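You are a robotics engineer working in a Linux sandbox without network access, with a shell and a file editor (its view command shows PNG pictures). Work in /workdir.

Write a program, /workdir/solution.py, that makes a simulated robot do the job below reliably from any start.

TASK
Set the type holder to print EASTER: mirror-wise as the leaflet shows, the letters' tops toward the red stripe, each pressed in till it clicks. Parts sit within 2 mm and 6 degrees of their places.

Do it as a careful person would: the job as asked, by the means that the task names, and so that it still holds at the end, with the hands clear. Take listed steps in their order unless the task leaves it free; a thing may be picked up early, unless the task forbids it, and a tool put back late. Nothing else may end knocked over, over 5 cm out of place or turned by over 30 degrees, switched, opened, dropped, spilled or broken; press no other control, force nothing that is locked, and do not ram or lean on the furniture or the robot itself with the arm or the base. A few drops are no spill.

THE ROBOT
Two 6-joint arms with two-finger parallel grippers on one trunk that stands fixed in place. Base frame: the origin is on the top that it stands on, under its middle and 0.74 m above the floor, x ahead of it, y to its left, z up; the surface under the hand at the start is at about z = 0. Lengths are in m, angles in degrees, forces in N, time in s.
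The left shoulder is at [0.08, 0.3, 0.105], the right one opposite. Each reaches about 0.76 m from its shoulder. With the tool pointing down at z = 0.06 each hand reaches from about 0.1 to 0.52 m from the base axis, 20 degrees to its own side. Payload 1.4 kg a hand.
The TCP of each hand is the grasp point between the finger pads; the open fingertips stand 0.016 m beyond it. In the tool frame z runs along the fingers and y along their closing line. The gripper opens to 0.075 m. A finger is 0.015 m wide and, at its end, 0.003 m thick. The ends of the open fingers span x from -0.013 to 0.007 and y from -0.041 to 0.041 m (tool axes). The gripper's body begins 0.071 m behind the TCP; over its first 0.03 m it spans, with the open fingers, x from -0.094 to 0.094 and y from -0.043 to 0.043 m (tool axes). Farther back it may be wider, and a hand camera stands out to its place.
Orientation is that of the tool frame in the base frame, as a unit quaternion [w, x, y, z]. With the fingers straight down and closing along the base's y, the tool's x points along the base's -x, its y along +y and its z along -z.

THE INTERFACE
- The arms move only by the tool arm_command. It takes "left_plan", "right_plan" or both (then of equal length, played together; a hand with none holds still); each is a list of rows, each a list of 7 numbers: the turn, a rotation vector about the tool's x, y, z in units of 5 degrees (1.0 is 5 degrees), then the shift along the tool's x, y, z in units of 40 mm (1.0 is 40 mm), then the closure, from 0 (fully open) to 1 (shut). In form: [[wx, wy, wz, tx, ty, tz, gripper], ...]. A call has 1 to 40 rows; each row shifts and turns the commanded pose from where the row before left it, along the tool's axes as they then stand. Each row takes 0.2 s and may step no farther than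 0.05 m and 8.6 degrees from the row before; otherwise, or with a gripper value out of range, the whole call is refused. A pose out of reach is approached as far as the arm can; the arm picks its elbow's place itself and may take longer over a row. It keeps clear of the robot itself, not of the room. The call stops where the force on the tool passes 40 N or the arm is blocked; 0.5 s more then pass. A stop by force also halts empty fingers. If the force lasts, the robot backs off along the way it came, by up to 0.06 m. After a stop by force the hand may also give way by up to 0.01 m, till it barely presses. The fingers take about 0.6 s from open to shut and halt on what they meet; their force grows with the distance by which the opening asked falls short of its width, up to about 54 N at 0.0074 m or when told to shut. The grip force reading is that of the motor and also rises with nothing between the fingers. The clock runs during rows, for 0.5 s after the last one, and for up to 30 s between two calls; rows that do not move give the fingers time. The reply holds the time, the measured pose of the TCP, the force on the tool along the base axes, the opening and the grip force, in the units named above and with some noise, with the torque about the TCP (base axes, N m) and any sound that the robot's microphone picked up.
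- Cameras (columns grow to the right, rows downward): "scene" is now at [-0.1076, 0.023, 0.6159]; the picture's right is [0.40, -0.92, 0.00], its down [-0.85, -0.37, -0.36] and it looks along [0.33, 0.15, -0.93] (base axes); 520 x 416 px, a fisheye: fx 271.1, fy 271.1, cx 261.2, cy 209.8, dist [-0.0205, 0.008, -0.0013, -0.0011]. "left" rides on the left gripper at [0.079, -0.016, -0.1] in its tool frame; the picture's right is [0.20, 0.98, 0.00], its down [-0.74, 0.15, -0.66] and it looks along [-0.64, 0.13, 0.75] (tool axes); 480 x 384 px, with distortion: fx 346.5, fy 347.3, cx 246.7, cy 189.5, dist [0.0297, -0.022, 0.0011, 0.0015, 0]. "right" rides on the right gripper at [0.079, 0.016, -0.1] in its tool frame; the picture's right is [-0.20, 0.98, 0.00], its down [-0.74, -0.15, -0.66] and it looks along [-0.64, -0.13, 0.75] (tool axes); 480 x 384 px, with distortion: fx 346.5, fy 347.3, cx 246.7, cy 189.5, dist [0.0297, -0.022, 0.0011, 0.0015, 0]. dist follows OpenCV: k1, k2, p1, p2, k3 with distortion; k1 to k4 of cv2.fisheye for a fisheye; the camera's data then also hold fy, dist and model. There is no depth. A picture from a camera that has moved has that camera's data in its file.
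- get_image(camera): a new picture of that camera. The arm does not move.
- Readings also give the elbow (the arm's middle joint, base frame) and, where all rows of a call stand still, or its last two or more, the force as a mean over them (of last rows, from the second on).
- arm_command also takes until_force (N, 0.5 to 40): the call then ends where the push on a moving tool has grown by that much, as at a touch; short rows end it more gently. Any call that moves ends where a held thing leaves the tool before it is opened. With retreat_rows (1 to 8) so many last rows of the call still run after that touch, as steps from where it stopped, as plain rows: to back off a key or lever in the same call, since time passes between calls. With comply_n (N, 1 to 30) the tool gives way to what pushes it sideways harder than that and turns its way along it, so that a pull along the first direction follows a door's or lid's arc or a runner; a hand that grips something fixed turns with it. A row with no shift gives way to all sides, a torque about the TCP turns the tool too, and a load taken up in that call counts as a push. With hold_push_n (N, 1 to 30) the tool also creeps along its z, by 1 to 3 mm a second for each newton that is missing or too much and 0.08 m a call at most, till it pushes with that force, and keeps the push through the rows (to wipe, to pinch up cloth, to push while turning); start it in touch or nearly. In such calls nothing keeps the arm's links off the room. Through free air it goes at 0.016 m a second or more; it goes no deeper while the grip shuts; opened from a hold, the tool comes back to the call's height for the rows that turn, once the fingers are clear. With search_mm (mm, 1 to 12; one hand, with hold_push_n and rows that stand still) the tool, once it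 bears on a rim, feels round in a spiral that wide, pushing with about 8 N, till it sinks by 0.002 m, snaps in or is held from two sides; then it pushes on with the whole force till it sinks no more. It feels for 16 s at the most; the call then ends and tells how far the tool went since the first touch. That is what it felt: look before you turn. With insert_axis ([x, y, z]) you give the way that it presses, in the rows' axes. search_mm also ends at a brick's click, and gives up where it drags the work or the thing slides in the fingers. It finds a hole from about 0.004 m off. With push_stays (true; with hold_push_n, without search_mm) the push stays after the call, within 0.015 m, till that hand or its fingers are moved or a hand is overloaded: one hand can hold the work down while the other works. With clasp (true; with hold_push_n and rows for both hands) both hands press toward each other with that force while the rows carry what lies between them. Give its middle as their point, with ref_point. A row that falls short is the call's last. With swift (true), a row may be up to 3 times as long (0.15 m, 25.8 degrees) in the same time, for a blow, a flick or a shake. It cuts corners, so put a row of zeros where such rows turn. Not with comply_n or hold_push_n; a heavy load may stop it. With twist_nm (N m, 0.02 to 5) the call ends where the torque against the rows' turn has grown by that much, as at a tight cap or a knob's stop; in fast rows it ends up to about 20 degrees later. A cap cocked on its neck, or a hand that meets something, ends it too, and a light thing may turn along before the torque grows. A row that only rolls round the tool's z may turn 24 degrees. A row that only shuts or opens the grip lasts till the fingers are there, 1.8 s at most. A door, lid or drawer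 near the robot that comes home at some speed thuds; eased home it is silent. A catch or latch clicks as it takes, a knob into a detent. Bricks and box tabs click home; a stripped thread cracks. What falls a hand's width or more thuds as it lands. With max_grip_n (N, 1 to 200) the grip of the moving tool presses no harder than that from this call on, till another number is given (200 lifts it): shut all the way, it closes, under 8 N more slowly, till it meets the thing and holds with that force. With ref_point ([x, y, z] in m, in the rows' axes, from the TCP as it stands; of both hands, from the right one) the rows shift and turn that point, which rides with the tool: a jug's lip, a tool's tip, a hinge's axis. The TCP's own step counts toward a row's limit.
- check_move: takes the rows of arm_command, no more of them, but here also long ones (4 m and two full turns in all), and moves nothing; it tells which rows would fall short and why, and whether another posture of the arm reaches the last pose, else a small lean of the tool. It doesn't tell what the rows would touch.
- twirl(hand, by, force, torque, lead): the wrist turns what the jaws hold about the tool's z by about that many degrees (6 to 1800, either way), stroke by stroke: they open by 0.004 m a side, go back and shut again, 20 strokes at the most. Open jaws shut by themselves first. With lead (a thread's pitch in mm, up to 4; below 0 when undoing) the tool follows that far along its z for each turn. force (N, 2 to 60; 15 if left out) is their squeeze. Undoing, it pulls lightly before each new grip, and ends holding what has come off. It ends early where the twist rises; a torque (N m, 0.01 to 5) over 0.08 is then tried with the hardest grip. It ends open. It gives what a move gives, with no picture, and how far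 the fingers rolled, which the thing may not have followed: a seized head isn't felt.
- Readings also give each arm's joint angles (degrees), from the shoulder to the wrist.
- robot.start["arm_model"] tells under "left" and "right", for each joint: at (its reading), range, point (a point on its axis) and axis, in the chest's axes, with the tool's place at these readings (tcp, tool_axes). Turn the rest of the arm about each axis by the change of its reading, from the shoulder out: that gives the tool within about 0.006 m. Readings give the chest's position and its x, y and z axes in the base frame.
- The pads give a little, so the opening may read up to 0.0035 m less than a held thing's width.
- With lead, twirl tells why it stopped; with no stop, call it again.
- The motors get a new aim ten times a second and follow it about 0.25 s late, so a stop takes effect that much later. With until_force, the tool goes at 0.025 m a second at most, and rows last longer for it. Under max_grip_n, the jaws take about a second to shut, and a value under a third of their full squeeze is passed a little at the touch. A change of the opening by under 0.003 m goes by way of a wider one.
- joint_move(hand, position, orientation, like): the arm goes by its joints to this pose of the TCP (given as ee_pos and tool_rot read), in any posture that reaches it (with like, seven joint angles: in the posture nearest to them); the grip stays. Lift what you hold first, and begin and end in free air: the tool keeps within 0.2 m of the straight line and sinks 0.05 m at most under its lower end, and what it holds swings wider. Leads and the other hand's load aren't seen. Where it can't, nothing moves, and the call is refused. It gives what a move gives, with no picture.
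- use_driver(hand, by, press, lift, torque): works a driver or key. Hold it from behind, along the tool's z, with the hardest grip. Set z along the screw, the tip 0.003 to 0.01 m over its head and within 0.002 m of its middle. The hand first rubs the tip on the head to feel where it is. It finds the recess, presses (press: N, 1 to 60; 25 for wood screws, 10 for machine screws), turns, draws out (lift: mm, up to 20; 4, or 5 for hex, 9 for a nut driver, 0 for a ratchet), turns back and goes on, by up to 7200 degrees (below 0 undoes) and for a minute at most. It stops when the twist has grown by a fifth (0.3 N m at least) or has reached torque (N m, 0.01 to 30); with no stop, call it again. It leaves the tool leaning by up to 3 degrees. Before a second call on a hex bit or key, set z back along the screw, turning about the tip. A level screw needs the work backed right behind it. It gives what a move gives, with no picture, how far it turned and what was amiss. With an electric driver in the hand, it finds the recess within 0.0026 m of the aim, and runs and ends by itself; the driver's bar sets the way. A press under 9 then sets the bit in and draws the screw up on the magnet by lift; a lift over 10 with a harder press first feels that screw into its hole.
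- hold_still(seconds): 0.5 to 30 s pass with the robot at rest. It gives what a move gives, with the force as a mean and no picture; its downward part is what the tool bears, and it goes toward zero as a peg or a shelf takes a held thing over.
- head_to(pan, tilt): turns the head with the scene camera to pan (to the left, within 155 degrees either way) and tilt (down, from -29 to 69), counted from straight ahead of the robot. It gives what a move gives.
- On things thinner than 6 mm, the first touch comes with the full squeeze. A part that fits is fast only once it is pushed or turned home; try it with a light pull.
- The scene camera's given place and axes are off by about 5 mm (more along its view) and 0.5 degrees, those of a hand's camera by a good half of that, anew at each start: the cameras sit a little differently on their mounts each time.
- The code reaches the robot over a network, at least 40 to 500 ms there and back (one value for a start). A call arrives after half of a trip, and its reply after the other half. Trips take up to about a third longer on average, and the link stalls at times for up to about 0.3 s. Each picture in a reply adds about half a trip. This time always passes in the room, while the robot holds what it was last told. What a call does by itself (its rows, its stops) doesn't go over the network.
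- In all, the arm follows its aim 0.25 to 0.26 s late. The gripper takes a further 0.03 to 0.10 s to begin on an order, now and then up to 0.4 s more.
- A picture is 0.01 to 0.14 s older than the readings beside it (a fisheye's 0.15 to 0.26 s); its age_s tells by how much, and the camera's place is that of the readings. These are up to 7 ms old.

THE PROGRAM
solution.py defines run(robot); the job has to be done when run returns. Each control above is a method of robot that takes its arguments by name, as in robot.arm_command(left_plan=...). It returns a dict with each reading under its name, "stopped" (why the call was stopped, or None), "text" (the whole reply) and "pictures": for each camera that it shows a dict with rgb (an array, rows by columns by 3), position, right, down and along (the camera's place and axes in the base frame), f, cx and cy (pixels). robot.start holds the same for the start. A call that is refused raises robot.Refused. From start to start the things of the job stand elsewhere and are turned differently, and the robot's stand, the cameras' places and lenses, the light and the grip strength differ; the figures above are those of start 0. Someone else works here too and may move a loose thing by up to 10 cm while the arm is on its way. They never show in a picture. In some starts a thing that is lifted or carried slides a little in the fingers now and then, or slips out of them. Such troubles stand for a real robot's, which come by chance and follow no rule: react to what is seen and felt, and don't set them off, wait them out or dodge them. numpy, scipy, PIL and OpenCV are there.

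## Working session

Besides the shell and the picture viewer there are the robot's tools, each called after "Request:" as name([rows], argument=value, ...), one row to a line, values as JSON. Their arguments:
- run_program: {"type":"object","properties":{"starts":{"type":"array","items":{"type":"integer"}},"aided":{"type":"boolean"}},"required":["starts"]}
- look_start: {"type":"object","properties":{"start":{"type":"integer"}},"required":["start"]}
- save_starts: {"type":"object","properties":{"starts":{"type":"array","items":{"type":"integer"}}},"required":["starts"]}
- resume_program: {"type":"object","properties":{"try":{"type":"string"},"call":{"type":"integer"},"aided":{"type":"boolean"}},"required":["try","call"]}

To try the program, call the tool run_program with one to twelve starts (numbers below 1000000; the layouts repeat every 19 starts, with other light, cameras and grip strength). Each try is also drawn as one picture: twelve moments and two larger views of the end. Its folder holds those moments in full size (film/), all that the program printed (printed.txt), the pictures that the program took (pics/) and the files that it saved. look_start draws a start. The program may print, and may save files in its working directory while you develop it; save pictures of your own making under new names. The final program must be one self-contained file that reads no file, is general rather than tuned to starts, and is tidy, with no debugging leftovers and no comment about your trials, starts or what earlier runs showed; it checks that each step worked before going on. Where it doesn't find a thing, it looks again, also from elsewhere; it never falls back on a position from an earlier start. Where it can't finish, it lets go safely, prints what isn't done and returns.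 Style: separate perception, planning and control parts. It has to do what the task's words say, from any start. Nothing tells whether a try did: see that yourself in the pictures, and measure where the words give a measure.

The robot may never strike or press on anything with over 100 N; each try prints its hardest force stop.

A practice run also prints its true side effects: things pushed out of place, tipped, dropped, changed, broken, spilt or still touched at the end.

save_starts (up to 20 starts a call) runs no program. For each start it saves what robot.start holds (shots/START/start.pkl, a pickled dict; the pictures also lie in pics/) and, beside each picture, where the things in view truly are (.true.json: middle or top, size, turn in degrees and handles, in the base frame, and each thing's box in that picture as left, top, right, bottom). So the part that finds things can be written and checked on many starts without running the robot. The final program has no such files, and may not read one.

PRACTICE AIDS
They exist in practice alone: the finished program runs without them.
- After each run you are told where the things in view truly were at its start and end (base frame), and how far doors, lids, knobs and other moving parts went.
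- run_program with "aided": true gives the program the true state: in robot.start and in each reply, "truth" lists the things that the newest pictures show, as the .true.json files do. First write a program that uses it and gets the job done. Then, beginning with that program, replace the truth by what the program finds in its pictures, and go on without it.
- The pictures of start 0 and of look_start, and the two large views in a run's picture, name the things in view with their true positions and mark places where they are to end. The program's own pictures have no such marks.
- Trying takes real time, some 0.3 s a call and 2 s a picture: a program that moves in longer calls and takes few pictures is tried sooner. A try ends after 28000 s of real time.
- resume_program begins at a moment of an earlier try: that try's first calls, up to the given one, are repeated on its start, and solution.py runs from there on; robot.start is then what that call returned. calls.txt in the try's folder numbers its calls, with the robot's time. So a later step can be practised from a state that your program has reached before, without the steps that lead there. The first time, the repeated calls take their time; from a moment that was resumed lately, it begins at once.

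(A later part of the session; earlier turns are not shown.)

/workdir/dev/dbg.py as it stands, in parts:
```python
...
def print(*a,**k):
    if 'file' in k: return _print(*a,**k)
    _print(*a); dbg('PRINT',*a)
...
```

Request:
run_program(starts=[148,146,144,149,142,169,115,116,117,119,122,128], aided=false)

```text
start 148: the program ran to its end; ended at 465 s after 286 calls; force stops 0; side effects: none; picture: runs/021_start148/film.png
truly, at the start (base frame, m): letter e block middle [0.394, 0.152, 0.014], turned 144.0 degrees; letter s block middle [0.185, -0.174, 0.02], turned 68.0 degrees; letter t block middle [0.345, -0.2, 0.02], turned -19.0 degrees; letter e block middle [0.078, -0.15, 0.014], turned -26.0 degrees; letter r block middle [0.389, -0.126, 0.02], turned 170.0 degrees; letter y block middle [0.34, -0.385, 0.02], turned -90.0 degrees; letter p block middle [0.245, -0.32, 0.02], turned -90.0 degrees; project board middle [0.29, -0.17, 0.003], turned -90.0 degrees; type holder middle [0.265, -0.17, 0.017], turned -90.0 degrees; letter stamp leaflet middle [0.553, -0.072, 0.133], turned -88.0 degrees; egg-shaped soap middle [0.22, 0.49, 0.009], turned -170.0 degrees; glue bottle middle [0.63, -0.65, 0.088], turned -110.0 degrees
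truly, at the end (base frame, m): letter e block middle [0.265, -0.129, 0.034], turned -90.0 degrees; letter a block middle [0.265, -0.21, 0.034], turned -90.0 degrees; letter s block middle [0.265, -0.183, 0.034], turned 90.0 degrees; letter t block middle [0.265, -0.156, 0.034], turned -90.0 degrees; letter e block middle [0.265, -0.237, 0.034], turned -90.0 degrees; letter r block middle [0.265, -0.102, 0.034], turned -90.0 degrees; egg-shaped soap middle [0.22, 0.49, 0.009], turned -170.0 degrees; letter p block middle [0.245, -0.32, 0.02], turned -90.0 degrees; letter y block middle [0.34, -0.385, 0.02], turned -90.0 degrees; type holder middle [0.265, -0.17, 0.017], turned -90.0 degrees; project board middle [0.29, -0.17, 0.003], turned -90.0 degrees
EASTER is set: each letter clicked in and was seen in its slot.

start 146: the program ran to its end; ended at 469 s after 255 calls; force stops 0; side effects: none; picture: runs/021_start146/film.png
truly, at the start (base frame, m): letter e block middle [0.185, -0.132, 0.02], turned -50.0 degrees; letter a block middle [0.156, -0.226, 0.017], turned -127.0 degrees; letter s block middle [0.384, -0.174, 0.02], turned -137.0 degrees; letter e block middle [0.353, -0.091, 0.02], turned 126.0 degrees; letter r block middle [0.185, 0.072, 0.02], turned -153.0 degrees; letter y block middle [0.34, -0.385, 0.02], turned -90.0 degrees; letter p block middle [0.245, -0.32, 0.02], turned -90.0 degrees; letter stamp leaflet middle [0.559, -0.186, 0.133], turned -97.0 degrees; project board middle [0.29, -0.17, 0.003], turned -90.0 degrees; type holder middle [0.265, -0.17, 0.017], turned -90.0 degrees; egg-shaped soap middle [0.22, 0.49, 0.009], turned -170.0 degrees; glue bottle middle [0.63, -0.65, 0.088], turned -110.0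 degrees
truly, at the end (base frame, m): letter e block middle [0.265, -0.239, 0.034], turned -91.0 degrees; letter a block middle [0.265, -0.212, 0.034], turned -91.0 degrees; letter s block middle [0.265, -0.185, 0.034], turned -91.0 degrees; letter t block middle [0.266, -0.158, 0.034], turned -90.0 degrees; letter e block middle [0.266, -0.131, 0.034], turned -91.0 degrees; letter r block middle [0.266, -0.104, 0.034], turned -90.0 degrees; egg-shaped soap middle [0.22, 0.49, 0.009], turned -170.0 degrees; letter p block middle [0.246, -0.32, 0.02], turned -90.0 degrees; letter y block middle [0.341, -0.385, 0.02], turned -90.0 degrees; type holder middle [0.265, -0.171, 0.017], turned -91.0 degrees; project board middle [0.291, -0.17, 0.003], turned -90.0 degrees; letter stamp leaflet middle [0.559, -0.186, 0.133], turned -97.0 degrees
EASTER is set: each letter clicked in and was seen in its slot.

start 144: the program ran to its end; ended at 418 s after 240 calls; force stops 0; side effects: none; picture: runs/021_start144/film.png
truly, at the start (base frame, m): letter e block middle [0.349, -0.068, 0.02], turned 102.0 degrees; letter a block middle [0.276, -0.185, 0.02], turned -67.0 degrees; letter s block middle [0.273, -0.008, 0.02], turned -16.0 degrees; letter t block middle [0.122, -0.098, 0.02], turned 138.0 degrees; letter e block middle [0.339, 0.075, 0.02], turned -35.0 degrees; letter r block middle [0.187, -0.001, 0.02], turned 103.0 degrees; letter stamp leaflet middle [0.493, -0.251, 0.133], turned -93.0 degrees; project board middle [0.24, -0.17, 0.003], turned -90.0 degrees; type holder middle [0.215, -0.17, 0.017], turned -90.0 degrees; letter p block middle [0.195, -0.32, 0.02], turned -90.0 degrees; egg-shaped soap middle [0.17, 0.49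, 0.009], turned -170.0 degrees
truly, at the end (base frame, m): letter e block middle [0.216, -0.237, 0.034], turned -90.0 degrees; letter a block middle [0.216, -0.21, 0.034], turned -90.0 degrees; letter s block middle [0.216, -0.183, 0.034], turned -91.0 degrees; letter t block middle [0.217, -0.156, 0.034], turned -90.0 degrees; letter e block middle [0.217, -0.129, 0.034], turned -90.0 degrees; letter r block middle [0.217, -0.102, 0.034], turned -90.0 degrees; letter p block middle [0.195, -0.32, 0.02], turned -90.0 degrees; letter y block middle [0.29, -0.385, 0.02], turned -90.0 degrees; type holder middle [0.217, -0.169, 0.017], turned -90.0 degrees; project board middle [0.24, -0.17, 0.003], turned -90.0 degrees; letter stamp leaflet middle [0.493, -0.251, 0.133], turned -93.0 degrees; masking tape middle [0.47, -0.73, 0.013], turned 110.0 degrees
EASTER is set: each letter clicked in and was seen in its slot.

start 149: the program ran to its end; ended at 389 s after 228 calls; force stops 0; side effects: none; picture: runs/021_start149/film.png
truly, at the start (base frame, m): letter e block middle [0.352, 0.04, 0.02], turned -82.0 degrees; letter a block middle [0.349, -0.113, 0.02], turned -75.0 degrees; letter s block middle [0.353, -0.299, 0.02], turned 120.0 degrees; letter t block middle [0.382, -0.225, 0.02], turned 131.0 degrees; letter e block middle [0.207, -0.188, 0.02], turned -85.0 degrees; letter r block middle [0.205, 0.104, 0.014], turned 2.0 degrees; letter stamp leaflet middle [0.553, -0.227, 0.133], turned -85.0 degrees; project board middle [0.29, -0.22, 0.003], turned -90.0 degrees; letter y block middle [0.34, -0.435, 0.02], turned -90.0 degrees; type holder middle [0.265, -0.22, 0.017], turned -90.0 degrees; letter p block middle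 [0.245, -0.37, 0.02], turned -90.0 degrees
truly, at the end (base frame, m): letter e block middle [0.265, -0.179, 0.034], turned -90.0 degrees; letter a block middle [0.265, -0.26, 0.034], turned -89.0 degrees; letter s block middle [0.265, -0.233, 0.034], turned -90.0 degrees; letter t block middle [0.265, -0.206, 0.034], turned -90.0 degrees; letter e block middle [0.265, -0.287, 0.034], turned -90.0 degrees; letter r block middle [0.265, -0.152, 0.034], turned -90.0 degrees; egg-shaped soap middle [0.22, 0.44, 0.009], turned -170.0 degrees; letter p block middle [0.245, -0.37, 0.02], turned -90.0 degrees; letter y block middle [0.34, -0.435, 0.02], turned -90.0 degrees; type holder middle [0.265, -0.22, 0.017], turned -90.0 degrees; project board middle [0.29, -0.22, 0.003], turned -90.0 degrees; letter stamp leaflet middle [0.553, -0.227, 0.133], turned -85.0 degrees
EASTER is set: each letter clicked in and was seen in its slot.

start 142: the program ran to its end; ended at 605 s after 294 calls; force stops 0; side effects: none; picture: runs/021_start142/film.png
truly, at the start (base frame, m): letter e block middle [0.233, -0.194, 0.02], turned 173.0 degrees; letter a block middle [0.205, -0.297, 0.017], turned 121.0 degrees; letter s block middle [0.435, -0.188, 0.02], turned 87.0 degrees; letter e block middle [0.431, 0.04, 0.02], turned -137.0 degrees; letter r block middle [0.28, -0.005, 0.02], turned -8.0 degrees; project board middle [0.34, -0.22, 0.003], turned -90.0 degrees; type holder middle [0.315, -0.22, 0.017], turned -90.0 degrees; letter p block middle [0.295, -0.37, 0.02], turned -90.0 degrees; letter y block middle [0.39, -0.435, 0.02], turned -90.0 degrees; letter stamp leaflet middle [0.575, -0.28, 0.133], turned -91.0 degrees; egg-shaped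 soap middle [0.27, 0.44, 0.009], turned -170.0 degrees
truly, at the end (base frame, m): letter e block middle [0.314, -0.287, 0.034], turned -90.0 degrees; letter a block middle [0.314, -0.26, 0.034], turned -90.0 degrees; letter s block middle [0.314, -0.233, 0.034], turned -91.0 degrees; letter t block middle [0.315, -0.206, 0.034], turned -91.0 degrees; letter e block middle [0.315, -0.179, 0.034], turned -91.0 degrees; letter r block middle [0.316, -0.152, 0.034], turned -90.0 degrees; egg-shaped soap middle [0.27, 0.44, 0.009], turned -170.0 degrees; letter p block middle [0.295, -0.37, 0.02], turned -90.0 degrees; letter y block middle [0.39, -0.435, 0.02], turned -90.0 degrees; type holder middle [0.315, -0.22, 0.017], turned -91.0 degrees; project board middle [0.34, -0.22, 0.003], turned -90.0 degrees; letter stamp leaflet middle [0.575, -0.28, 0.133], turned -91.0 degrees
Setback with the R: the R is not where it was
EASTER is set: each letter clicked in and was seen in its slot.

start 169: the program ran to its end; ended at 703 s after 349 calls; force stops 0; side effects: none; picture: runs/021_start169/film.png
truly, at the start (base frame, m): letter e block middle [0.109, 0.061, 0.017], turned -116.0 degrees; letter a block middle [0.351, -0.244, 0.02], turned 148.0 degrees; letter s block middle [0.098, -0.041, 0.011], turned 164.0 degrees; letter t block middle [0.277, -0.123, 0.02], turned 31.0 degrees; letter e block middle [0.348, -0.071, 0.02], turned 96.0 degrees; letter r block middle [0.125, 0.009, 0.02], turned 119.0 degrees; letter y block middle [0.29, -0.335, 0.02], turned -90.0 degrees; letter stamp leaflet middle [0.493, -0.157, 0.133], turned -89.0 degrees; letter p block middle [0.195, -0.27, 0.02], turned -90.0 degrees; project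 board middle [0.24, -0.12, 0.003], turned -90.0 degrees; type holder middle [0.215, -0.12, 0.017], turned -90.0 degrees; egg-shaped soap middle [0.17, 0.54, 0.009], turned -170.0 degrees; glue bottle middle [0.58, -0.6, 0.088], turned -110.0 degrees; masking tape middle [0.47, -0.68, 0.013], turned 110.0 degrees
truly, at the end (base frame, m): letter e block middle [0.216, -0.079, 0.034], turned -91.0 degrees; letter a block middle [0.215, -0.16, 0.034], turned -90.0 degrees; letter s block middle [0.215, -0.133, 0.034], turned 90.0 degrees; letter t block middle [0.216, -0.106, 0.034], turned -90.0 degrees; letter e block middle [0.215, -0.187, 0.034], turned -90.0 degrees; letter r block middle [0.216, -0.052, 0.034], turned -90.0 degrees; letter y block middle [0.29, -0.335, 0.02], turned -90.0 degrees; letter p block middle [0.195, -0.27, 0.02], turned -90.0 degrees; type holder middle [0.215, -0.12, 0.017], turned -90.0 degrees; project board middle [0.24, -0.12, 0.003], turned -90.0 degrees; masking tape middle [0.47, -0.68, 0.013], turned 110.0 degrees; letter stamp leaflet middle [0.493, -0.157, 0.133], turned -89.0 degrees; glue bottle middle [0.58, -0.6, 0.088], turned -110.0 degrees
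Setback with the S: the S is not where it was
EASTER is set: each letter clicked in and was seen in its slot.

start 115: the program ran to its end; ended at 560 s after 329 calls; force stops 0; side effects: none; picture: runs/021_start115/film.png
truly, at the start (base frame, m): letter e block middle [0.342, 0.241, 0.014], turned -134.0 degrees; letter a block middle [0.383, -0.062, 0.02], turned 34.0 degrees; letter s block middle [0.374, -0.014, 0.02], turned -17.0 degrees; letter t block middle [0.262, -0.063, 0.02], turned 179.0 degrees; letter e block middle [0.189, 0.051, 0.011], turned -163.0 degrees; letter r block middle [0.421, -0.109, 0.02], turned -88.0 degrees; letter y block middle [0.39, -0.285, 0.02], turned -90.0 degrees; letter p block middle [0.295, -0.22, 0.02], turned -90.0 degrees; project board middle [0.34, -0.07, 0.003], turned -90.0 degrees; type holder middle [0.315, -0.07, 0.017], turned -90.0 degrees; letter stamp leaflet middle [0.603, -0.114, 0.133], turned -87.0 degrees; egg-shaped soap middle [0.27, 0.59, 0.009], turned -170.0 degrees; glue bottle middle [0.68, -0.55, 0.088], turned -110.0 degrees; masking tape middle [0.57, -0.63, 0.013], turned 110.0 degrees
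truly, at the end (base frame, m): letter e block middle [0.316, -0.029, 0.034], turned -90.0 degrees; letter a block middle [0.315, -0.11, 0.034], turned -90.0 degrees; letter s block middle [0.315, -0.083, 0.034], turned -90.0 degrees; letter t block middle [0.316, -0.056, 0.034], turned -90.0 degrees; letter e block middle [0.315, -0.137, 0.034], turned -90.0 degrees; letter r block middle [0.316, -0.002, 0.034], turned -90.0 degrees; letter p block middle [0.295, -0.22, 0.02], turned -90.0 degrees; letter y block middle [0.39, -0.285, 0.02], turned -90.0 degrees; type holder middle [0.316, -0.07, 0.017], turned -90.0 degrees; project board middle [0.34, -0.07, 0.003], turned -90.0 degrees
EASTER is set: each letter clicked in and was seen in its slot.

start 116: the program ran to its end; ended at 581 s after 312 calls; force stops 0; side effects: none; picture: runs/021_start116/film.png
truly, at the start (base frame, m): letter e block middle [0.257, -0.169, 0.02], turned -151.0 degrees; letter a block middle [0.403, -0.083, 0.02], turned 67.0 degrees; letter s block middle [0.481, 0.171, 0.011], turned -142.0 degrees; letter t block middle [0.244, -0.036, 0.02], turned -79.0 degrees; letter e block middle [0.446, -0.273, 0.02], turned 108.0 degrees; letter r block middle [0.272, 0.02, 0.02], turned 175.0 degrees; letter y block middle [0.39, -0.335, 0.02], turned -90.0 degrees; letter p block middle [0.295, -0.27, 0.02], turned -90.0 degrees; project board middle [0.34, -0.12, 0.003], turned -90.0 degrees; type holder middle [0.315, -0.12, 0.017], turned -90.0 degrees; letter stamp leaflet middle [0.593, -0.176, 0.133], turned -93.0 degrees; egg-shaped soap middle [0.27, 0.54, 0.009], turned -170.0 degrees; masking tape middle [0.57, -0.68, 0.013], turned 110.0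 degrees
truly, at the end (base frame, m): letter e block middle [0.315, -0.187, 0.034], turned -89.0 degrees; letter a block middle [0.315, -0.16, 0.034], turned -90.0 degrees; letter s block middle [0.315, -0.133, 0.034], turned -90.0 degrees; letter t block middle [0.315, -0.106, 0.034], turned -90.0 degrees; letter e block middle [0.315, -0.079, 0.034], turned -89.0 degrees; letter r block middle [0.315, -0.052, 0.034], turned -89.0 degrees; egg-shaped soap middle [0.27, 0.54, 0.009], turned -170.0 degrees; letter p block middle [0.295, -0.27, 0.02], turned -90.0 degrees; letter y block middle [0.39, -0.335, 0.02], turned -90.0 degrees; type holder middle [0.315, -0.12, 0.017], turned -90.0 degrees; project board middle [0.34, -0.12, 0.003], turned -90.0 degrees
EASTER is set: each letter clicked in and was seen in its slot.

start 117: the program ran to its end; ended at 652 s after 335 calls; force stops 0; side effects: none; picture: runs/021_start117/film.png
truly, at the start (base frame, m): letter e block middle [0.247, 0.107, 0.02], turned -70.0 degrees; letter a block middle [0.451, -0.292, 0.02], turned 148.0 degrees; letter s block middle [0.391, -0.185, 0.02], turned -101.0 degrees; letter t block middle [0.44, -0.038, 0.02], turned 154.0 degrees; letter e block middle [0.226, 0.157, 0.02], turned 106.0 degrees; letter r block middle [0.187, -0.134, 0.011], turned 165.0 degrees; letter y block middle [0.39, -0.335, 0.02], turned -90.0 degrees; letter p block middle [0.295, -0.27, 0.02], turned -90.0 degrees; project board middle [0.34, -0.12, 0.003], turned -90.0 degrees; type holder middle [0.315, -0.12, 0.017], turned -90.0 degrees; letter stamp leaflet middle [0.609, -0.133, 0.133], turned -95.0 degrees; egg-shaped soap middle [0.27, 0.54, 0.009],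 turned -170.0 degrees; glue bottle middle [0.68, -0.6, 0.088], turned -110.0 degrees
truly, at the end (base frame, m): letter e block middle [0.316, -0.187, 0.034], turned -90.0 degrees; letter a block middle [0.316, -0.16, 0.034], turned -90.0 degrees; letter s block middle [0.316, -0.133, 0.034], turned -90.0 degrees; letter t block middle [0.316, -0.106, 0.034], turned -90.0 degrees; letter e block middle [0.316, -0.079, 0.034], turned -90.0 degrees; letter r block middle [0.316, -0.052, 0.034], turned -90.0 degrees; egg-shaped soap middle [0.27, 0.54, 0.009], turned -170.0 degrees; letter p block middle [0.295, -0.27, 0.02], turned -90.0 degrees; letter y block middle [0.39, -0.335, 0.02], turned -90.0 degrees; type holder middle [0.316, -0.119, 0.017], turned -90.0 degrees; project board middle [0.34, -0.12, 0.003], turned -90.0 degrees
Setback with the S: the S slipped out of the fingers
EASTER is set: each letter clicked in and was seen in its slot.

start 119: the program ran to its end; ended at 528 s after 303 calls; force stops 0; side effects: none; picture: runs/021_start119/film.png
truly, at the start (base frame, m): letter e block middle [0.243, -0.095, 0.02], turned -160.0 degrees; letter a block middle [0.272, -0.367, 0.02], turned 89.0 degrees; letter s block middle [0.428, 0.137, 0.02], turned 28.0 degrees; letter t block middle [0.345, -0.263, 0.02], turned -81.0 degrees; letter e block middle [0.376, -0.133, 0.02], turned -48.0 degrees; letter r block middle [0.337, 0.142, 0.02], turned 81.0 degrees; letter y block middle [0.39, -0.335, 0.02], turned -90.0 degrees; letter p block middle [0.295, -0.27, 0.02], turned -90.0 degrees; project board middle [0.34, -0.12, 0.003], turned -90.0 degrees; type holder middle [0.315, -0.12, 0.017], turned -90.0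 degrees; egg-shaped soap middle [0.27, 0.54, 0.009], turned -170.0 degrees; letter stamp leaflet middle [0.618, -0.075, 0.133], turned -87.0 degrees
truly, at the end (base frame, m): letter e block middle [0.315, -0.079, 0.034], turned -90.0 degrees; letter a block middle [0.315, -0.16, 0.034], turned -90.0 degrees; letter s block middle [0.315, -0.133, 0.034], turned 89.0 degrees; letter t block middle [0.315, -0.106, 0.034], turned -91.0 degrees; letter e block middle [0.314, -0.187, 0.034], turned -91.0 degrees; letter r block middle [0.315, -0.052, 0.034], turned -90.0 degrees; egg-shaped soap middle [0.27, 0.54, 0.009], turned -170.0 degrees; letter p block middle [0.295, -0.27, 0.02], turned -90.0 degrees; letter y block middle [0.39, -0.335, 0.02], turned -90.0 degrees; type holder middle [0.315, -0.12, 0.017], turned -90.0 degrees; project board middle [0.34, -0.12, 0.003], turned -90.0 degrees
EASTER is set: each letter clicked in and was seen in its slot.

start 122: the program ran to its end; ended at 635 s after 317 calls; force stops 0; side effects: none; picture: runs/021_start122/film.png
truly, at the start (base frame, m): letter e block middle [0.191, 0.133, 0.02], turned 74.0 degrees; letter s block middle [0.34, -0.141, 0.02], turned -106.0 degrees; letter t block middle [0.15, -0.015, 0.011], turned 13.0 degrees; letter e block middle [0.217, 0.209, 0.014], turned 176.0 degrees; letter r block middle [0.377, 0.049, 0.02], turned 60.0 degrees; letter y block middle [0.34, -0.335, 0.02], turned -90.0 degrees; letter stamp leaflet middle [0.553, -0.191, 0.133], turned -90.0 degrees; letter p block middle [0.245, -0.27, 0.02], turned -90.0 degrees; project board middle [0.29, -0.12, 0.003], turned -90.0 degrees; type holder middle [0.265, -0.12, 0.017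], turned -90.0 degrees; egg-shaped soap middle [0.22, 0.54, 0.009], turned -170.0 degrees; glue bottle middle [0.63, -0.6, 0.088], turned -110.0 degrees
truly, at the end (base frame, m): letter e block middle [0.265, -0.188, 0.034], turned -90.0 degrees; letter a block middle [0.265, -0.161, 0.034], turned -90.0 degrees; letter s block middle [0.265, -0.134, 0.034], turned -90.0 degrees; letter t block middle [0.265, -0.107, 0.034], turned -90.0 degrees; letter e block middle [0.265, -0.08, 0.034], turned -90.0 degrees; letter r block middle [0.265, -0.053, 0.034], turned -90.0 degrees; letter p block middle [0.245, -0.27, 0.02], turned -90.0 degrees; letter y block middle [0.34, -0.335, 0.02], turned -90.0 degrees; type holder middle [0.265, -0.12, 0.017], turned -90.0 degrees; project board middle [0.29, -0.12, 0.003], turned -90.0 degrees; masking tape middle [0.52, -0.68, 0.013], turned 110.0 degrees; letter stamp leaflet middle [0.553, -0.191, 0.133], turned -90.0 degrees
EASTER is set: each letter clicked in and was seen in its slot.

start 128: the program ran to its end; ended at 499 s after 304 calls; force stops 0; side effects: none; picture: runs/021_start128/film.png
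truly, at the start (base frame, m): letter e block middle [0.439, -0.242, 0.02], turned -41.0 degrees; letter a block middle [0.418, -0.174, 0.02], turned 45.0 degrees; letter s block middle [0.305, 0.103, 0.02], turned 73.0 degrees; letter t block middle [0.378, -0.083, 0.02], turned 154.0 degrees; letter e block middle [0.388, -0.229, 0.02], turned -59.0 degrees; letter r block middle [0.433, 0.01, 0.02], turned 158.0 degrees; letter y block middle [0.39, -0.385, 0.02], turned -90.0 degrees; letter p block middle [0.295, -0.32, 0.02], turned -90.0 degrees; project board middle [0.34, -0.17, 0.003], turned -90.0 degrees; type holder middle [0.315, -0.17, 0.017], turned -90.0 degrees; letter stamp leaflet middle [0.6, -0.084, 0.133], turned -85.0 degrees
truly, at the end (base frame, m): letter e block middle [0.315, -0.237, 0.034], turned -90.0 degrees; letter a block middle [0.315, -0.21, 0.034], turned -90.0 degrees; letter s block middle [0.315, -0.183, 0.034], turned 91.0 degrees; letter t block middle [0.315, -0.156, 0.034], turned -90.0 degrees; letter e block middle [0.315, -0.129, 0.034], turned -90.0 degrees; letter r block middle [0.315, -0.102, 0.034], turned -89.0 degrees; egg-shaped soap middle [0.27, 0.49, 0.009], turned -170.0 degrees; letter p block middle [0.295, -0.32, 0.02], turned -90.0 degrees; letter y block middle [0.39, -0.385, 0.02], turned -90.0 degrees; type holder middle [0.315, -0.17, 0.017], turned -90.0 degrees; project board middle [0.34, -0.17, 0.003], turned -90.0 degrees
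EASTER is set: each letter clicked in and was seen in its slot.
```

```bash
cd /workdir && cat dev/sum.py | head -30; python3 dev/sum.py 021 2>&1 | cut -c1-260 | head -60
```

```text
import sys,glob,re
for d in sorted(sum([glob.glob(f'/workdir/runs/{int(r):03d}_*') for r in sys.argv[1:]],[])):
    t=open(d+'/dbg.txt').read()
    seats=[]
    for part in t.split('  SEAT')[1:]:
        part=re.split(r'  (?:survey|PROOFREAD|FIND)',part)[0]
        side=re.search(r'#\d+ \d+s (\w)',part)
        seats.append('%s%d/%d%s'%(side and side[1],part.count('SLIDE_IN'),part.count('corner'),'' if 'snap' in part else '!')+('x%d'%part.count('steer False') if 'steer False' in part else ''))
    print(d.split('/')[-1],'picks',t.count('  PICK'),'seats',*seats,'learn',*[x for x in re.findall(r'learn (\S+)',t)][3::4],re.findall(r'cpu (\d+)',t))
    seen={}
    for i,l in enumerate(t.split('\n')):
        if l.startswith(('PRINT','Traceback','   check:','   HEARD')) and 'is set' not in l: seen.setdefault(l[:35] if 'check:' in l else l[:130],[]).append(i+1)
    for l,ns in seen.items(): print('    ',len(ns),'x',l,ns[:4])
021_start115 picks 9 seats r1/4 r1/3 r1/3 r1/3 r1/2 r1/3 learn 0.60 0.51 ['69']
021_start116 picks 9 seats r1/3 r1/3 r1/3 r1/3 r1/3 r1/3 learn 0.58 0.88 ['70']
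021_start117 picks 9 seats r1/3 r1/4 r1/3 r1/3 r1/3 r1/3 learn 0.55 1.34 ['63']
     1 x PRINT Setback with the S: the S slipped out of the fingers [151]
021_start119 picks 8 seats r1/2 r1/3 r1/3 r1/2 r1/3 r1/3 learn 0.71 1.14 ['56']
021_start122 picks 9 seats r1/2 r1/3 r1/3 r1/3 r1/3 l1/2 learn 0.43 0.96 ['58']
021_start128 picks 8 seats r1/3 r1/3 r1/5 r1/4 r1/3 r1/6 learn 0.86 ['69']
021_start142 picks 9 seats r1/4 r1/3 r1/2 r1/2 r1/3 r1/3 learn 0.51 0.94 ['65']
     1 x PRINT Setback with the R: the R is not where it was [340]
021_start144 picks 7 seats r1/3 r1/2 r1/2 r1/2 r1/3 r1/3 learn 0.73 ['48']
021_start146 picks 6 seats r1/2 r1/5 r1/2 r1/3 r1/3 r1/3 learn 0.66 ['56']
021_start148 picks 8 seats r1/4 r1/2 r1/3 r1/2 r1/3 r1/2 learn 0.51 0.84 ['59']
021_start149 picks 6 seats r1/4 r1/3 r1/2 r1/2 r1/3 r1/2 learn 0.58 ['48']
021_start169 picks 11 seats r1/3 r1/2 r1/3 r1/3 l1/3 r1/2 learn 0.57 0.68 ['75']
     1 x PRINT Setback with the S: the S is not where it was [179]
```

```bash
cd /workdir && for r in 142 169 117; do echo == $r; n=$(grep -n "PRINT Setback" runs/021_start$r/dbg.txt | head -1 | cut -d: -f1); sed -n "$((n-12)),$((n+14))p" runs/021_start$r/dbg.txt | cut -c1-220; done; echo; grep -h "heard" runs/02[01]_*/dbg.txt | sed 's/.*heard/heard/' | sort | uniq -c; grep -c "joint_move" runs/021_*/calls.txt
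```

```text
== 142
    #225 465s r 26  (178,-439,122 y-50 p-1) F [0.7, -0.3, 0.0] gap 74.8 
   travel right (176,-438,120 y-50 p0) True [-0.2 -0.6 -0.2 -2.2  0.8 -2.3]
   #226 holder 0.93 168 True
  survey [ -90.4  305.5 -218.5] True True Y(383,-432) R(267,-3) P(285,-370)
  FIND R 
    #229 474s r 26  (267,-7,88 y-45 p0) F [0.5, -1.1, 0.0] gap 74.8 
   travel right (268,-7,85 y-45 p0) True [-0.   0.2  0.2  0.8 -0.3 -2.7]
   #230 seen R+2.35[  0.6  -0.1  -8.4 269.9  -4.1  22.9]
  PICK R 5
    #232 486s r 37  (272,-3,70 y172 p0) F [0.1, -0.3, 0.7] gap 42.3 
   travel right (270,-4,71 y172 p0) True [-0.2  0.1 -0.1  2.  -1.3  0.5]
   #233 follow R None
PRINT Setback with the R: the R is not where it was
    #235 496s r 38  (176,-438,117 y-50 p0) F [0.0, 0.6, -0.4] gap 75.0 
   travel right (176,-438,120 y-50 p0) True [-0.  -0.  -0.3 -0.6  0.3  3.3]
   #236 holder 0.93 168 True
  survey [ -90.4  306.  -218.6] True True Y(380,-435) R(329,-79) P(285,-370)
  FIND R 
    #239 505s r 23  (329,-82,87 y-45 p0) F [-0.8, -0.4, -0.3] gap 75.0 
   travel right (331,-84,85 y-45 p0) True [-0.3  0.4  0.3  1.7  0.1 -2.3]
   #240 seen R+2.37[  0.4  -0.4  -3.8 331.2 -79.   21.9]
  PICK R 5
    #242 511s r 12  (333,-80,72 y-4 p0) F [0.6, 0.1, -0.2] gap 42.0 
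   travel right (331,-79,70 y-4 p0) True [ 0.3 -0.3 -0.1 -1.7 -1.1 -2.1]
   #243 follow R ('1.43', np.True_) [ 0.5 -0.4  0.4 -0.1  0.5  0.2]
    #244 514s r 5 {'until_force': 12} (331,-80,37 y-3 p0) F [-0.1, -0.1, 0.2] gap 42.0 
   #245 follow R ('1.42', np.True_) [-0.5 -0.2 -1.   0.5 -0.6  0.3]
== 169
    #118 247s l 4 {'until_force': 12} (219,42,41 y-74 p0) F [1.0, -0.8, -0.2] gap 25.9 
    #119 250s l 8 {'until_force': 4} (221,42,35 y-75 p0) F [1.3, -0.6, 1.3] gap 25.9 
    #120 251s l 2  (221,42,35 y-75 p0) F [0.4, -0.5, 0.1] gap 40.0 
    #121 253s l 5  (221,42,63 y-75 p0) F [0.0, 0.3, -0.5] gap 40.0 
  FIND S 
    #123 257s l 13  (209,44,88 y-31 p-15) F [0.0, -0.5, 1.1] gap 74.9 
   travel left (208,45,85 y-30 p-15) True [ 0.2  0.1  0.5 -2.  -0.6 -2.2]
   #124 seen S+2.17[ 120.    15.7 -119.3  221.4   40.    16.6]
  PICK S 2
    #126 265s l 16  (210,38,63 y15 p-45) F [0.6, -0.1, -0.2] gap 41.7 
   travel left (210,37,60 y15 p-45) True [ 0.1 -0.  -0.5 -1.5  0.7 -2.4]
   #127 follow S None
PRINT Setback with the S: the S is not where it was
    #129 272s l 25  (175,439,119 y50 p0) F [0.1, -0.2, -0.4] gap 74.9 
   travel left (176,438,120 y50 p0) True [-0.2 -0.2 -0.3 -0.2  1.1  0.9]
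   #130 holder 0.99 429 True
  survey [ -90.5  219.5 -113.7] True True S(234,41) Y(293,-327) P(198,-262) T(279,-112) R(177,46) E(117,54)
  FIND S 
    #133 282s l 23  (236,46,86 y45 p0) F [-0.2, 1.4, -0.2] gap 74.9 
   travel left (240,45,85 y45 p0) True [ 0.3 -0.   0.5  2.6  3.4 -1.2]
   #134 seen S?1.94[ 118.6   16.  -120.   218.7   39.4   19.2]
   settled 1 1.00 False [218.6  39.3  19.6] face [-1.  -0.3  0. ] y [ 0.3 -1.  -0. ]
    #136 291s l 17  (211,42,84 y-29 p-15) F [0.0, 0.3, -0.1] gap 74.9 
   travel left (209,44,85 y-30 p-15) True [-0.2  0.3 -0.5 -2.6  0.2  1.8]
   #137 seen S+2.13[ 119.8   15.2 -119.7  221.2   39.9   16.8]
  PICK S 2
    #139 300s l 14  (222,40,67 y14 p7) F [-1.0, -0.3, -0.1] gap 42.0 
== 117
   travel right (379,-187,85 y-45 p0) True [ 0.3 -0.   0.3 -0.4 -1.8  1.5]
   #95 seen S+2.40[  -0.7    0.2   79.6  381.7 -180.5   20.4]
  PICK S 2
    #97 193s r 24  (383,-180,70 y79 p0) F [0.5, 0.3, 0.5] gap 42.0 
   travel right (382,-181,68 y80 p0) True [ 0.1 -0.3  0.4 -0.3 -1.  -1.8]
   #98 follow S ('1.50', True) [ 0.5 -0.6  0.8 -0.1  0.9  1. ]
    #99 196s r 5 {'until_force': 12} (381,-182,38 y80 p0) F [0.5, -0.4, 0.3] gap 42.0 
   #100 follow S ('1.39', True) [-0.6 -0.7 -1.  -0.3 -0.3  0.2]
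    #101 198s r 2  (381,-182,37 y80 p0) F [0.2, 0.3, 2.0] gap 27.0 
    #102 200s r 5  (382,-181,64 y80 p0) F [0.3, -0.6, 0.4] gap 27.0 
  DELIVER 2
   #103 follow S ('1.40', True) [-1.1 -0.8  0.1  0.4 -0.3  0.1]
PRINT Setback with the S: the S slipped out of the fingers
    #107 212s r 27  (177,-438,119 y-50 p0) F [0.6, -0.5, 0.8] gap 74.7 
   travel right (176,-438,120 y-50 p0) True [-0.1 -0.1 -0.  -0.7  0.9  1.1]
   #108 holder 0.90 381 True
  survey [ -89.8  304.4 -116.9] True True R(186,-136) T(427,-30) Y(378,-329) S(377,-180) P(283,-267) E(209,158)
  FIND S 
    #111 220s r 19  (378,-186,88 y-45 p0) F [-0.5, -0.7, 0.0] gap 74.7 
    #112 221s r 2  (383,-184,85 y-45 p0) F [-1.2, -0.6, 0.0] gap 74.7 
   travel right (381,-184,85 y-45 p0) True [ 0.2  0.  -0.  -0.4  1.5  0.2]
   #113 seen S+2.41[  -0.7    0.    81.1  382.7 -179.5   20.4]
  PICK S 2
    #115 230s r 25  (386,-178,70 y81 p0) F [0.3, 0.0, -0.5] gap 41.8 
   travel right (383,-180,68 y81 p0) True [ 0.4 -0.2 -0.  -1.6 -3.  -1.9]
   #116 follow S ('1.50', True) [-0.9 -0.7 -0.6 -0.1 -0.1  0.3]
    #117 233s r 5 {'until_force': 12} (382,-180,35 y81 p0) F [-0.2, 0.6, 0.4] gap 41.8 

      1 heard: pop
    137 heard: snap
runs/021_start115/calls.txt:0
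runs/021_start116/calls.txt:0
runs/021_start117/calls.txt:0
runs/021_start119/calls.txt:0
runs/021_start122/calls.txt:0
runs/021_start128/calls.txt:0
runs/021_start142/calls.txt:0
runs/021_start144/calls.txt:0
runs/021_start146/calls.txt:0
runs/021_start148/calls.txt:0
runs/021_start149/calls.txt:0
runs/021_start169/calls.txt:0
```

```bash
cd /workdir && f=$(grep -l "heard: pop" runs/0*/dbg.txt); echo $f; for g in $f; do n=$(grep -n "heard: pop" $g | head -1 | cut -d: -f1); echo == $g; sed -n "$((n-16)),$((n+12))p" $g | cut -c1-200; done
```

```text
runs/020_start123/dbg.txt
== runs/020_start123/dbg.txt
   block [-7.6  7.7  0.9  0.6  0.5  9.1] load [ 1.1 -2.2 14.4] face 1.00
   corner [-1.7 -1.3  6. ]
    #118 194s r 8 {'hold_push_n': 1.5} (315,-228,55 y91 p-8) F [-1.4, 2.9, 1.7] gap 27.0 
   #119 holder 0.92 248 True
   block [-8.3  8.3  0.3  1.9  1.8  6.1] load [ 1.1 -2.2 14.4] face 1.00
   corner [-0.3 -0.3  2.8]
    #120 198s r 17 {'hold_push_n': 1.5} (312,-222,51 y91 p1) F [0.6, -0.5, 3.3] gap 27.0 
  PRESS_HOME
    #121 201s r 10 {'hold_push_n': 10} (312,-223,50 y91 p1) F [-0.1, 0.6, 8.9] gap 27.0 
   #122 holder 0.97 230 True
   block [ 0.7 -0.6  0.  -0.   0.3  2.8] load [ 1.1 -2.2 14.4] face 1.00
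    #123 204s r 10 {'hold_push_n': 20} (312,-223,49 y91 p1) F [-2.1, 0.7, 19.7] gap 27.0 
    #124 206s r 10 {'hold_push_n': 1.5} (312,-223,50 y91 p1) F [-1.1, -0.4, 4.2] gap 27.0 
    #125 208s r 2  (310,-223,51 y91 p2) F [-0.3, 0.4, 2.7] gap 33.9 
    #126 208s r 2  (310,-223,52 y91 p1) F [-0.2, -0.2, -0.1] gap 33.8 
    #127 210s r 2  (311,-222,51 y91 p1) F [-0.2, -0.5, 0.0] gap 27.0  heard: snap
    #128 212s r 10 {'hold_push_n': 25} (311,-221,49 y91 p1) F [-2.6, 2.4, 23.1] gap 27.0  heard: pop
    #129 215s r 10 {'hold_push_n': 1.5} (311,-222,50 y91 p1) F [-3.5, 0.1, 4.9] gap 27.0 
    #130 216s r 2  (307,-222,51 y91 p1) F [-3.6, 0.6, 5.4] gap 40.8 
    #131 218s r 5  (310,-222,72 y91 p1) F [0.2, -0.2, 0.2] gap 40.8 
    #133 224s r 26  (216,-455,118 y-45 p0) F [-0.9, 0.6, -0.9] gap 74.9 
   travel right (215,-456,120 y-45 p0) True [-0.6  0.3 -0.4 -0.   1.1  1.6]
   #134 holder 0.97 324 True
  survey [ -89.5  311.8 -211.8] True True E(422,46) Y(388,-420) P(293,-357) T(230,-375) R(274,0)
  FIND T 
    #137 228s r 9  (231,-379,87 y-45 p0) F [0.2, -0.9, -0.4] gap 74.9 
   travel right (231,-378,85 y-45 p0) True [-0.1  0.1  0.2 -0.7 -1.  -1.7]
   #138 seen T+2.29[  -0.3    0.8   99.6  229.  -383.1   20.2]
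  PICK T 3
```

```bash
cd /workdir && grep -l -i "pop" runs/*/printed.txt runs/*/calls.txt 2>/dev/null | head; sed -n 119,132p runs/020_start123/calls.txt | cut -c1-200; cat > solution.py <<'E'
import numpy as np
def show(tag,r):
    print(tag,r['right_ee_pos'],r['right_contact_force'],r['right_wrist_torque'],r['right_finger_gap'],r.get('heard'),(r['stopped'] or '')[:60])
def run(robot):
    still=[[0,0,0,0,0,0,1]]
    show('start',robot.start)
    for i in range(6):
        show('up',robot.arm_command(right_plan=[[0,0,0,0,0,-0.05,1]]+still*3))
    for f in (1.5,5,10):
        show('push %g'%f,robot.arm_command(right_plan=still*15,hold_push_n=f))
    for i in range(6):
        show('up',robot.arm_command(right_plan=[[0,0,0,0,0,-0.05,1]]+still*3))
E
```

```text
119 194.1 s get_image
120 198.3 s arm_command
121 200.9 s arm_command
122 201.0 s get_image
123 203.8 s arm_command
124 206.3 s arm_command
125 207.5 s arm_command
126 208.5 s arm_command
127 209.7 s arm_command
128 212.3 s arm_command
129 214.9 s arm_command
130 216.1 s arm_command
131 217.7 s arm_command
132 217.8 s check_move
```

Request:
resume_program(try="020_start123", call=129, aided=false)

```text
start 123: the program ran to its end; ended at 243 s after 15 calls; force stops 0; side effects: ls holder is still touched; ls type is still touched; picture: runs/022_start123/film.png
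truly, at the start (base frame, m): letter e block middle [0.233, -0.194, 0.02], turned 173.0 degrees; letter a block middle [0.205, -0.297, 0.017], turned 121.0 degrees; letter s block middle [0.435, -0.188, 0.02], turned 87.0 degrees; letter e block middle [0.431, 0.04, 0.02], turned -137.0 degrees; letter r block middle [0.28, -0.005, 0.02], turned -8.0 degrees; project board middle [0.34, -0.22, 0.003], turned -90.0 degrees; type holder middle [0.315, -0.22, 0.017], turned -90.0 degrees; letter p block middle [0.295, -0.37, 0.02], turned -90.0 degrees; letter y block middle [0.39, -0.435, 0.02], turned -90.0 degrees; letter stamp leaflet middle [0.575, -0.28, 0.133], turned -91.0 degrees
truly, at the end (base frame, m): letter e block middle [0.315, -0.288, 0.034], turned -89.0 degrees; letter a block middle [0.314, -0.261, 0.034], turned -89.0 degrees; letter s block middle [0.315, -0.234, 0.034], turned -90.0 degrees; letter t block middle [0.228, -0.39, 0.02], turned 99.0 degrees; letter e block middle [0.431, 0.04, 0.02], turned -137.0 degrees; letter r block middle [0.28, -0.005, 0.02], turned -8.0 degrees; type holder middle [0.314, -0.22, 0.017], turned -90.0 degrees; project board middle [0.34, -0.22, 0.003], turned -90.0 degrees; egg-shaped soap middle [0.27, 0.44, 0.009], turned -170.0 degrees; letter p block middle [0.295, -0.37, 0.02], turned -90.0 degrees; letter y block middle [0.39, -0.435, 0.02], turned -90.0 degrees; letter stamp leaflet middle [0.575, -0.28, 0.133], turned -91.0 degrees
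start [0.3114, -0.2221, 0.0436] [-2.5, 0.5, 4.6] [0.04, -0.06, 0.03] 0.0267 None 
up [0.3114, -0.2221, 0.0438] [-2.0, -0.2, 4.0] [0.0, -0.1, -0.01] 0.0267 None 
up [0.3112, -0.2222, 0.044] [-2.2, -0.8, 1.5] [-0.02, -0.04, -0.02] 0.0267 None 
up [0.311, -0.222, 0.0448] [-1.0, -0.3, 0.5] [-0.02, 0.02, -0.02] 0.0267 None 
up [0.3112, -0.2224, 0.0456] [-0.7, 0.6, 0.2] [0.02, 0.0, 0.02] 0.0267 None 
up [0.3108, -0.2224, 0.0466] [-1.7, -0.6, -0.3] [0.01, -0.03, 0.0] 0.0267 None 
up [0.3112, -0.2223, 0.0477] [-0.1, -0.3, 0.1] [-0.01, 0.02, -0.02] 0.0267 None 
push 1.5 [0.3117, -0.222, 0.0445] [-0.3, 0.1, 1.6] [-0.03, 0.01, 0.03] 0.0267 None 
push 5 [0.3118, -0.2219, 0.0443] [0.4, -0.5, 5.2] [0.04, -0.02, 0.06] 0.0267 None 
push 10 [0.3117, -0.2217, 0.0435] [-0.5, 1.0, 11.0] [0.08, -0.08, -0.01] 0.0267 None 
up [0.3118, -0.2219, 0.0436] [-1.1, 0.9, 9.5] [0.07, -0.09, 0.01] 0.0267 None 
up [0.3118, -0.2219, 0.0437] [-1.1, 0.3, 7.3] [0.04, -0.07, -0.01] 0.0267 None 
up [0.3117, -0.2218, 0.0438] [-0.5, 0.1, 5.9] [0.07, -0.09, 0.02] 0.0267 None 
up [0.3118, -0.2222, 0.0439] [-1.7, -0.1, 4.6] [0.02, -0.05, -0.04] 0.0267 None 
up [0.3117, -0.222, 0.044] [-1.2, 0.6, 4.4] [0.01, -0.06, -0.06] 0.0267 None 
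up [0.3119, -0.2223, 0.0441] [-0.9, 0.2, 2.9] [-0.01, -0.04, 0.03] 0.0267 None
```

```bash
cd /workdir && cat > solution.py <<'E'
import numpy as np
def show(tag,r):
    print(tag,r['right_ee_pos'],r['right_contact_force'],r['right_wrist_torque'],r['right_finger_gap'],r.get('heard'),(r['stopped'] or '')[:60])
def run(robot):
    still=[[0,0,0,0,0,0,1]]
    show('start',robot.start)
    for i in range(8):
        show('up',robot.arm_command(right_plan=[[0,0,0,0,0,-0.03,1]]*2+still*3))
E
```

```text
(no output)
```

Request:
resume_program(try="020_start123", call=129, aided=false)

```text
start 123: the program ran to its end; ended at 228 s after 8 calls; force stops 0; side effects: ls type is still touched; picture: runs/023_start123/film.png
truly, at the start (base frame, m): letter e block middle [0.233, -0.194, 0.02], turned 173.0 degrees; letter a block middle [0.205, -0.297, 0.017], turned 121.0 degrees; letter s block middle [0.435, -0.188, 0.02], turned 87.0 degrees; letter e block middle [0.431, 0.04, 0.02], turned -137.0 degrees; letter r block middle [0.28, -0.005, 0.02], turned -8.0 degrees; project board middle [0.34, -0.22, 0.003], turned -90.0 degrees; type holder middle [0.315, -0.22, 0.017], turned -90.0 degrees; letter p block middle [0.295, -0.37, 0.02], turned -90.0 degrees; letter y block middle [0.39, -0.435, 0.02], turned -90.0 degrees; letter stamp leaflet middle [0.575, -0.28, 0.133], turned -91.0 degrees
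truly, at the end (base frame, m): letter e block middle [0.314, -0.288, 0.034], turned -89.0 degrees; letter a block middle [0.314, -0.261, 0.034], turned -89.0 degrees; letter s block middle [0.313, -0.234, 0.042], turned -90.0 degrees; letter t block middle [0.228, -0.39, 0.02], turned 99.0 degrees; letter e block middle [0.431, 0.04, 0.02], turned -137.0 degrees; letter r block middle [0.28, -0.005, 0.02], turned -8.0 degrees; type holder middle [0.314, -0.22, 0.017], turned -90.0 degrees; project board middle [0.34, -0.22, 0.003], turned -90.0 degrees; egg-shaped soap middle [0.27, 0.44, 0.009], turned -170.0 degrees; letter p block middle [0.295, -0.37, 0.02], turned -90.0 degrees; letter y block middle [0.39, -0.435, 0.02], turned -90.0 degrees; letter stamp leaflet middle [0.575, -0.28, 0.133], turned -91.0 degrees
start [0.3114, -0.2221, 0.0436] [-2.5, 0.5, 4.6] [0.04, -0.06, 0.03] 0.0267 None 
up [0.3114, -0.2221, 0.0438] [-2.0, -0.2, 4.0] [0.0, -0.1, -0.01] 0.0267 snap 
up [0.3112, -0.222, 0.0441] [-2.2, -0.8, 1.6] [-0.02, -0.04, -0.02] 0.0267 pop 
up [0.311, -0.2223, 0.0442] [-1.5, -0.6, 0.7] [-0.02, -0.01, 0.0] 0.0267 None 
up [0.3111, -0.2223, 0.0453] [-0.1, 0.9, 0.1] [0.01, -0.01, 0.01] 0.0267 None 
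up [0.3109, -0.2227, 0.0464] [-0.1, 0.1, -0.9] [0.01, 0.0, 0.01] 0.0267 None 
up [0.3112, -0.2225, 0.0486] [0.4, 0.0, -0.1] [-0.01, 0.01, -0.01] 0.0267 None 
up [0.311, -0.2223, 0.0507] [-0.4, 0.1, -0.8] [-0.01, -0.02, 0.03] 0.0267 None 
up [0.3106, -0.2231, 0.0525] [0.6, -0.5, 0.0] [-0.01, -0.08, 0.0] 0.0267 None
```

Request:
resume_program(try="020_start123", call=127, aided=false)

```text
start 123: the program ran to its end; ended at 222 s after 8 calls; force stops 0; side effects: ls type is still touched; picture: runs/024_start123/film.png
truly, at the start (base frame, m): letter e block middle [0.233, -0.194, 0.02], turned 173.0 degrees; letter a block middle [0.205, -0.297, 0.017], turned 121.0 degrees; letter s block middle [0.435, -0.188, 0.02], turned 87.0 degrees; letter e block middle [0.431, 0.04, 0.02], turned -137.0 degrees; letter r block middle [0.28, -0.005, 0.02], turned -8.0 degrees; project board middle [0.34, -0.22, 0.003], turned -90.0 degrees; type holder middle [0.315, -0.22, 0.017], turned -90.0 degrees; letter p block middle [0.295, -0.37, 0.02], turned -90.0 degrees; letter y block middle [0.39, -0.435, 0.02], turned -90.0 degrees; letter stamp leaflet middle [0.575, -0.28, 0.133], turned -91.0 degrees
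truly, at the end (base frame, m): letter e block middle [0.314, -0.288, 0.034], turned -89.0 degrees; letter a block middle [0.314, -0.261, 0.034], turned -89.0 degrees; letter s block middle [0.314, -0.234, 0.05], turned -90.0 degrees; letter t block middle [0.228, -0.39, 0.02], turned 99.0 degrees; letter e block middle [0.431, 0.04, 0.02], turned -137.0 degrees; letter r block middle [0.28, -0.005, 0.02], turned -8.0 degrees; type holder middle [0.314, -0.22, 0.017], turned -90.0 degrees; project board middle [0.34, -0.22, 0.003], turned -90.0 degrees; egg-shaped soap middle [0.27, 0.44, 0.009], turned -170.0 degrees; letter p block middle [0.295, -0.37, 0.02], turned -90.0 degrees; letter y block middle [0.39, -0.435, 0.02], turned -90.0 degrees; letter stamp leaflet middle [0.575, -0.28, 0.133], turned -91.0 degrees
start [0.3112, -0.2221, 0.0445] [-0.5, -0.1, -0.4] [0.01, -0.04, 0.01] 0.0267 snap 
up [0.311, -0.2225, 0.0459] [-1.1, -0.7, -0.5] [-0.03, -0.04, -0.01] 0.0267 pop 
up [0.3111, -0.2221, 0.0475] [-0.4, -0.5, -0.5] [0.03, 0.0, -0.01] 0.0267 None 
up [0.3108, -0.2225, 0.0486] [-0.6, 0.1, -0.2] [0.01, -0.01, 0.01] 0.0267 None 
up [0.3109, -0.2224, 0.0509] [1.2, 1.0, -0.4] [-0.01, -0.03, -0.01] 0.0267 None 
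up [0.3098, -0.2232, 0.0526] [0.2, 0.1, -0.9] [0.01, 0.01, 0.01] 0.0267 None 
up [0.3103, -0.2232, 0.0555] [-0.6, -0.5, 0.2] [-0.02, -0.02, 0.0] 0.0267 None 
up [0.3099, -0.2227, 0.0575] [0.2, 0.1, 0.0] [0.0, -0.05, 0.0] 0.0267 None 
up [0.3106, -0.2228, 0.0604] [0.0, -1.6, -0.4] [-0.03, -0.04, 0.0] 0.0267 None
```

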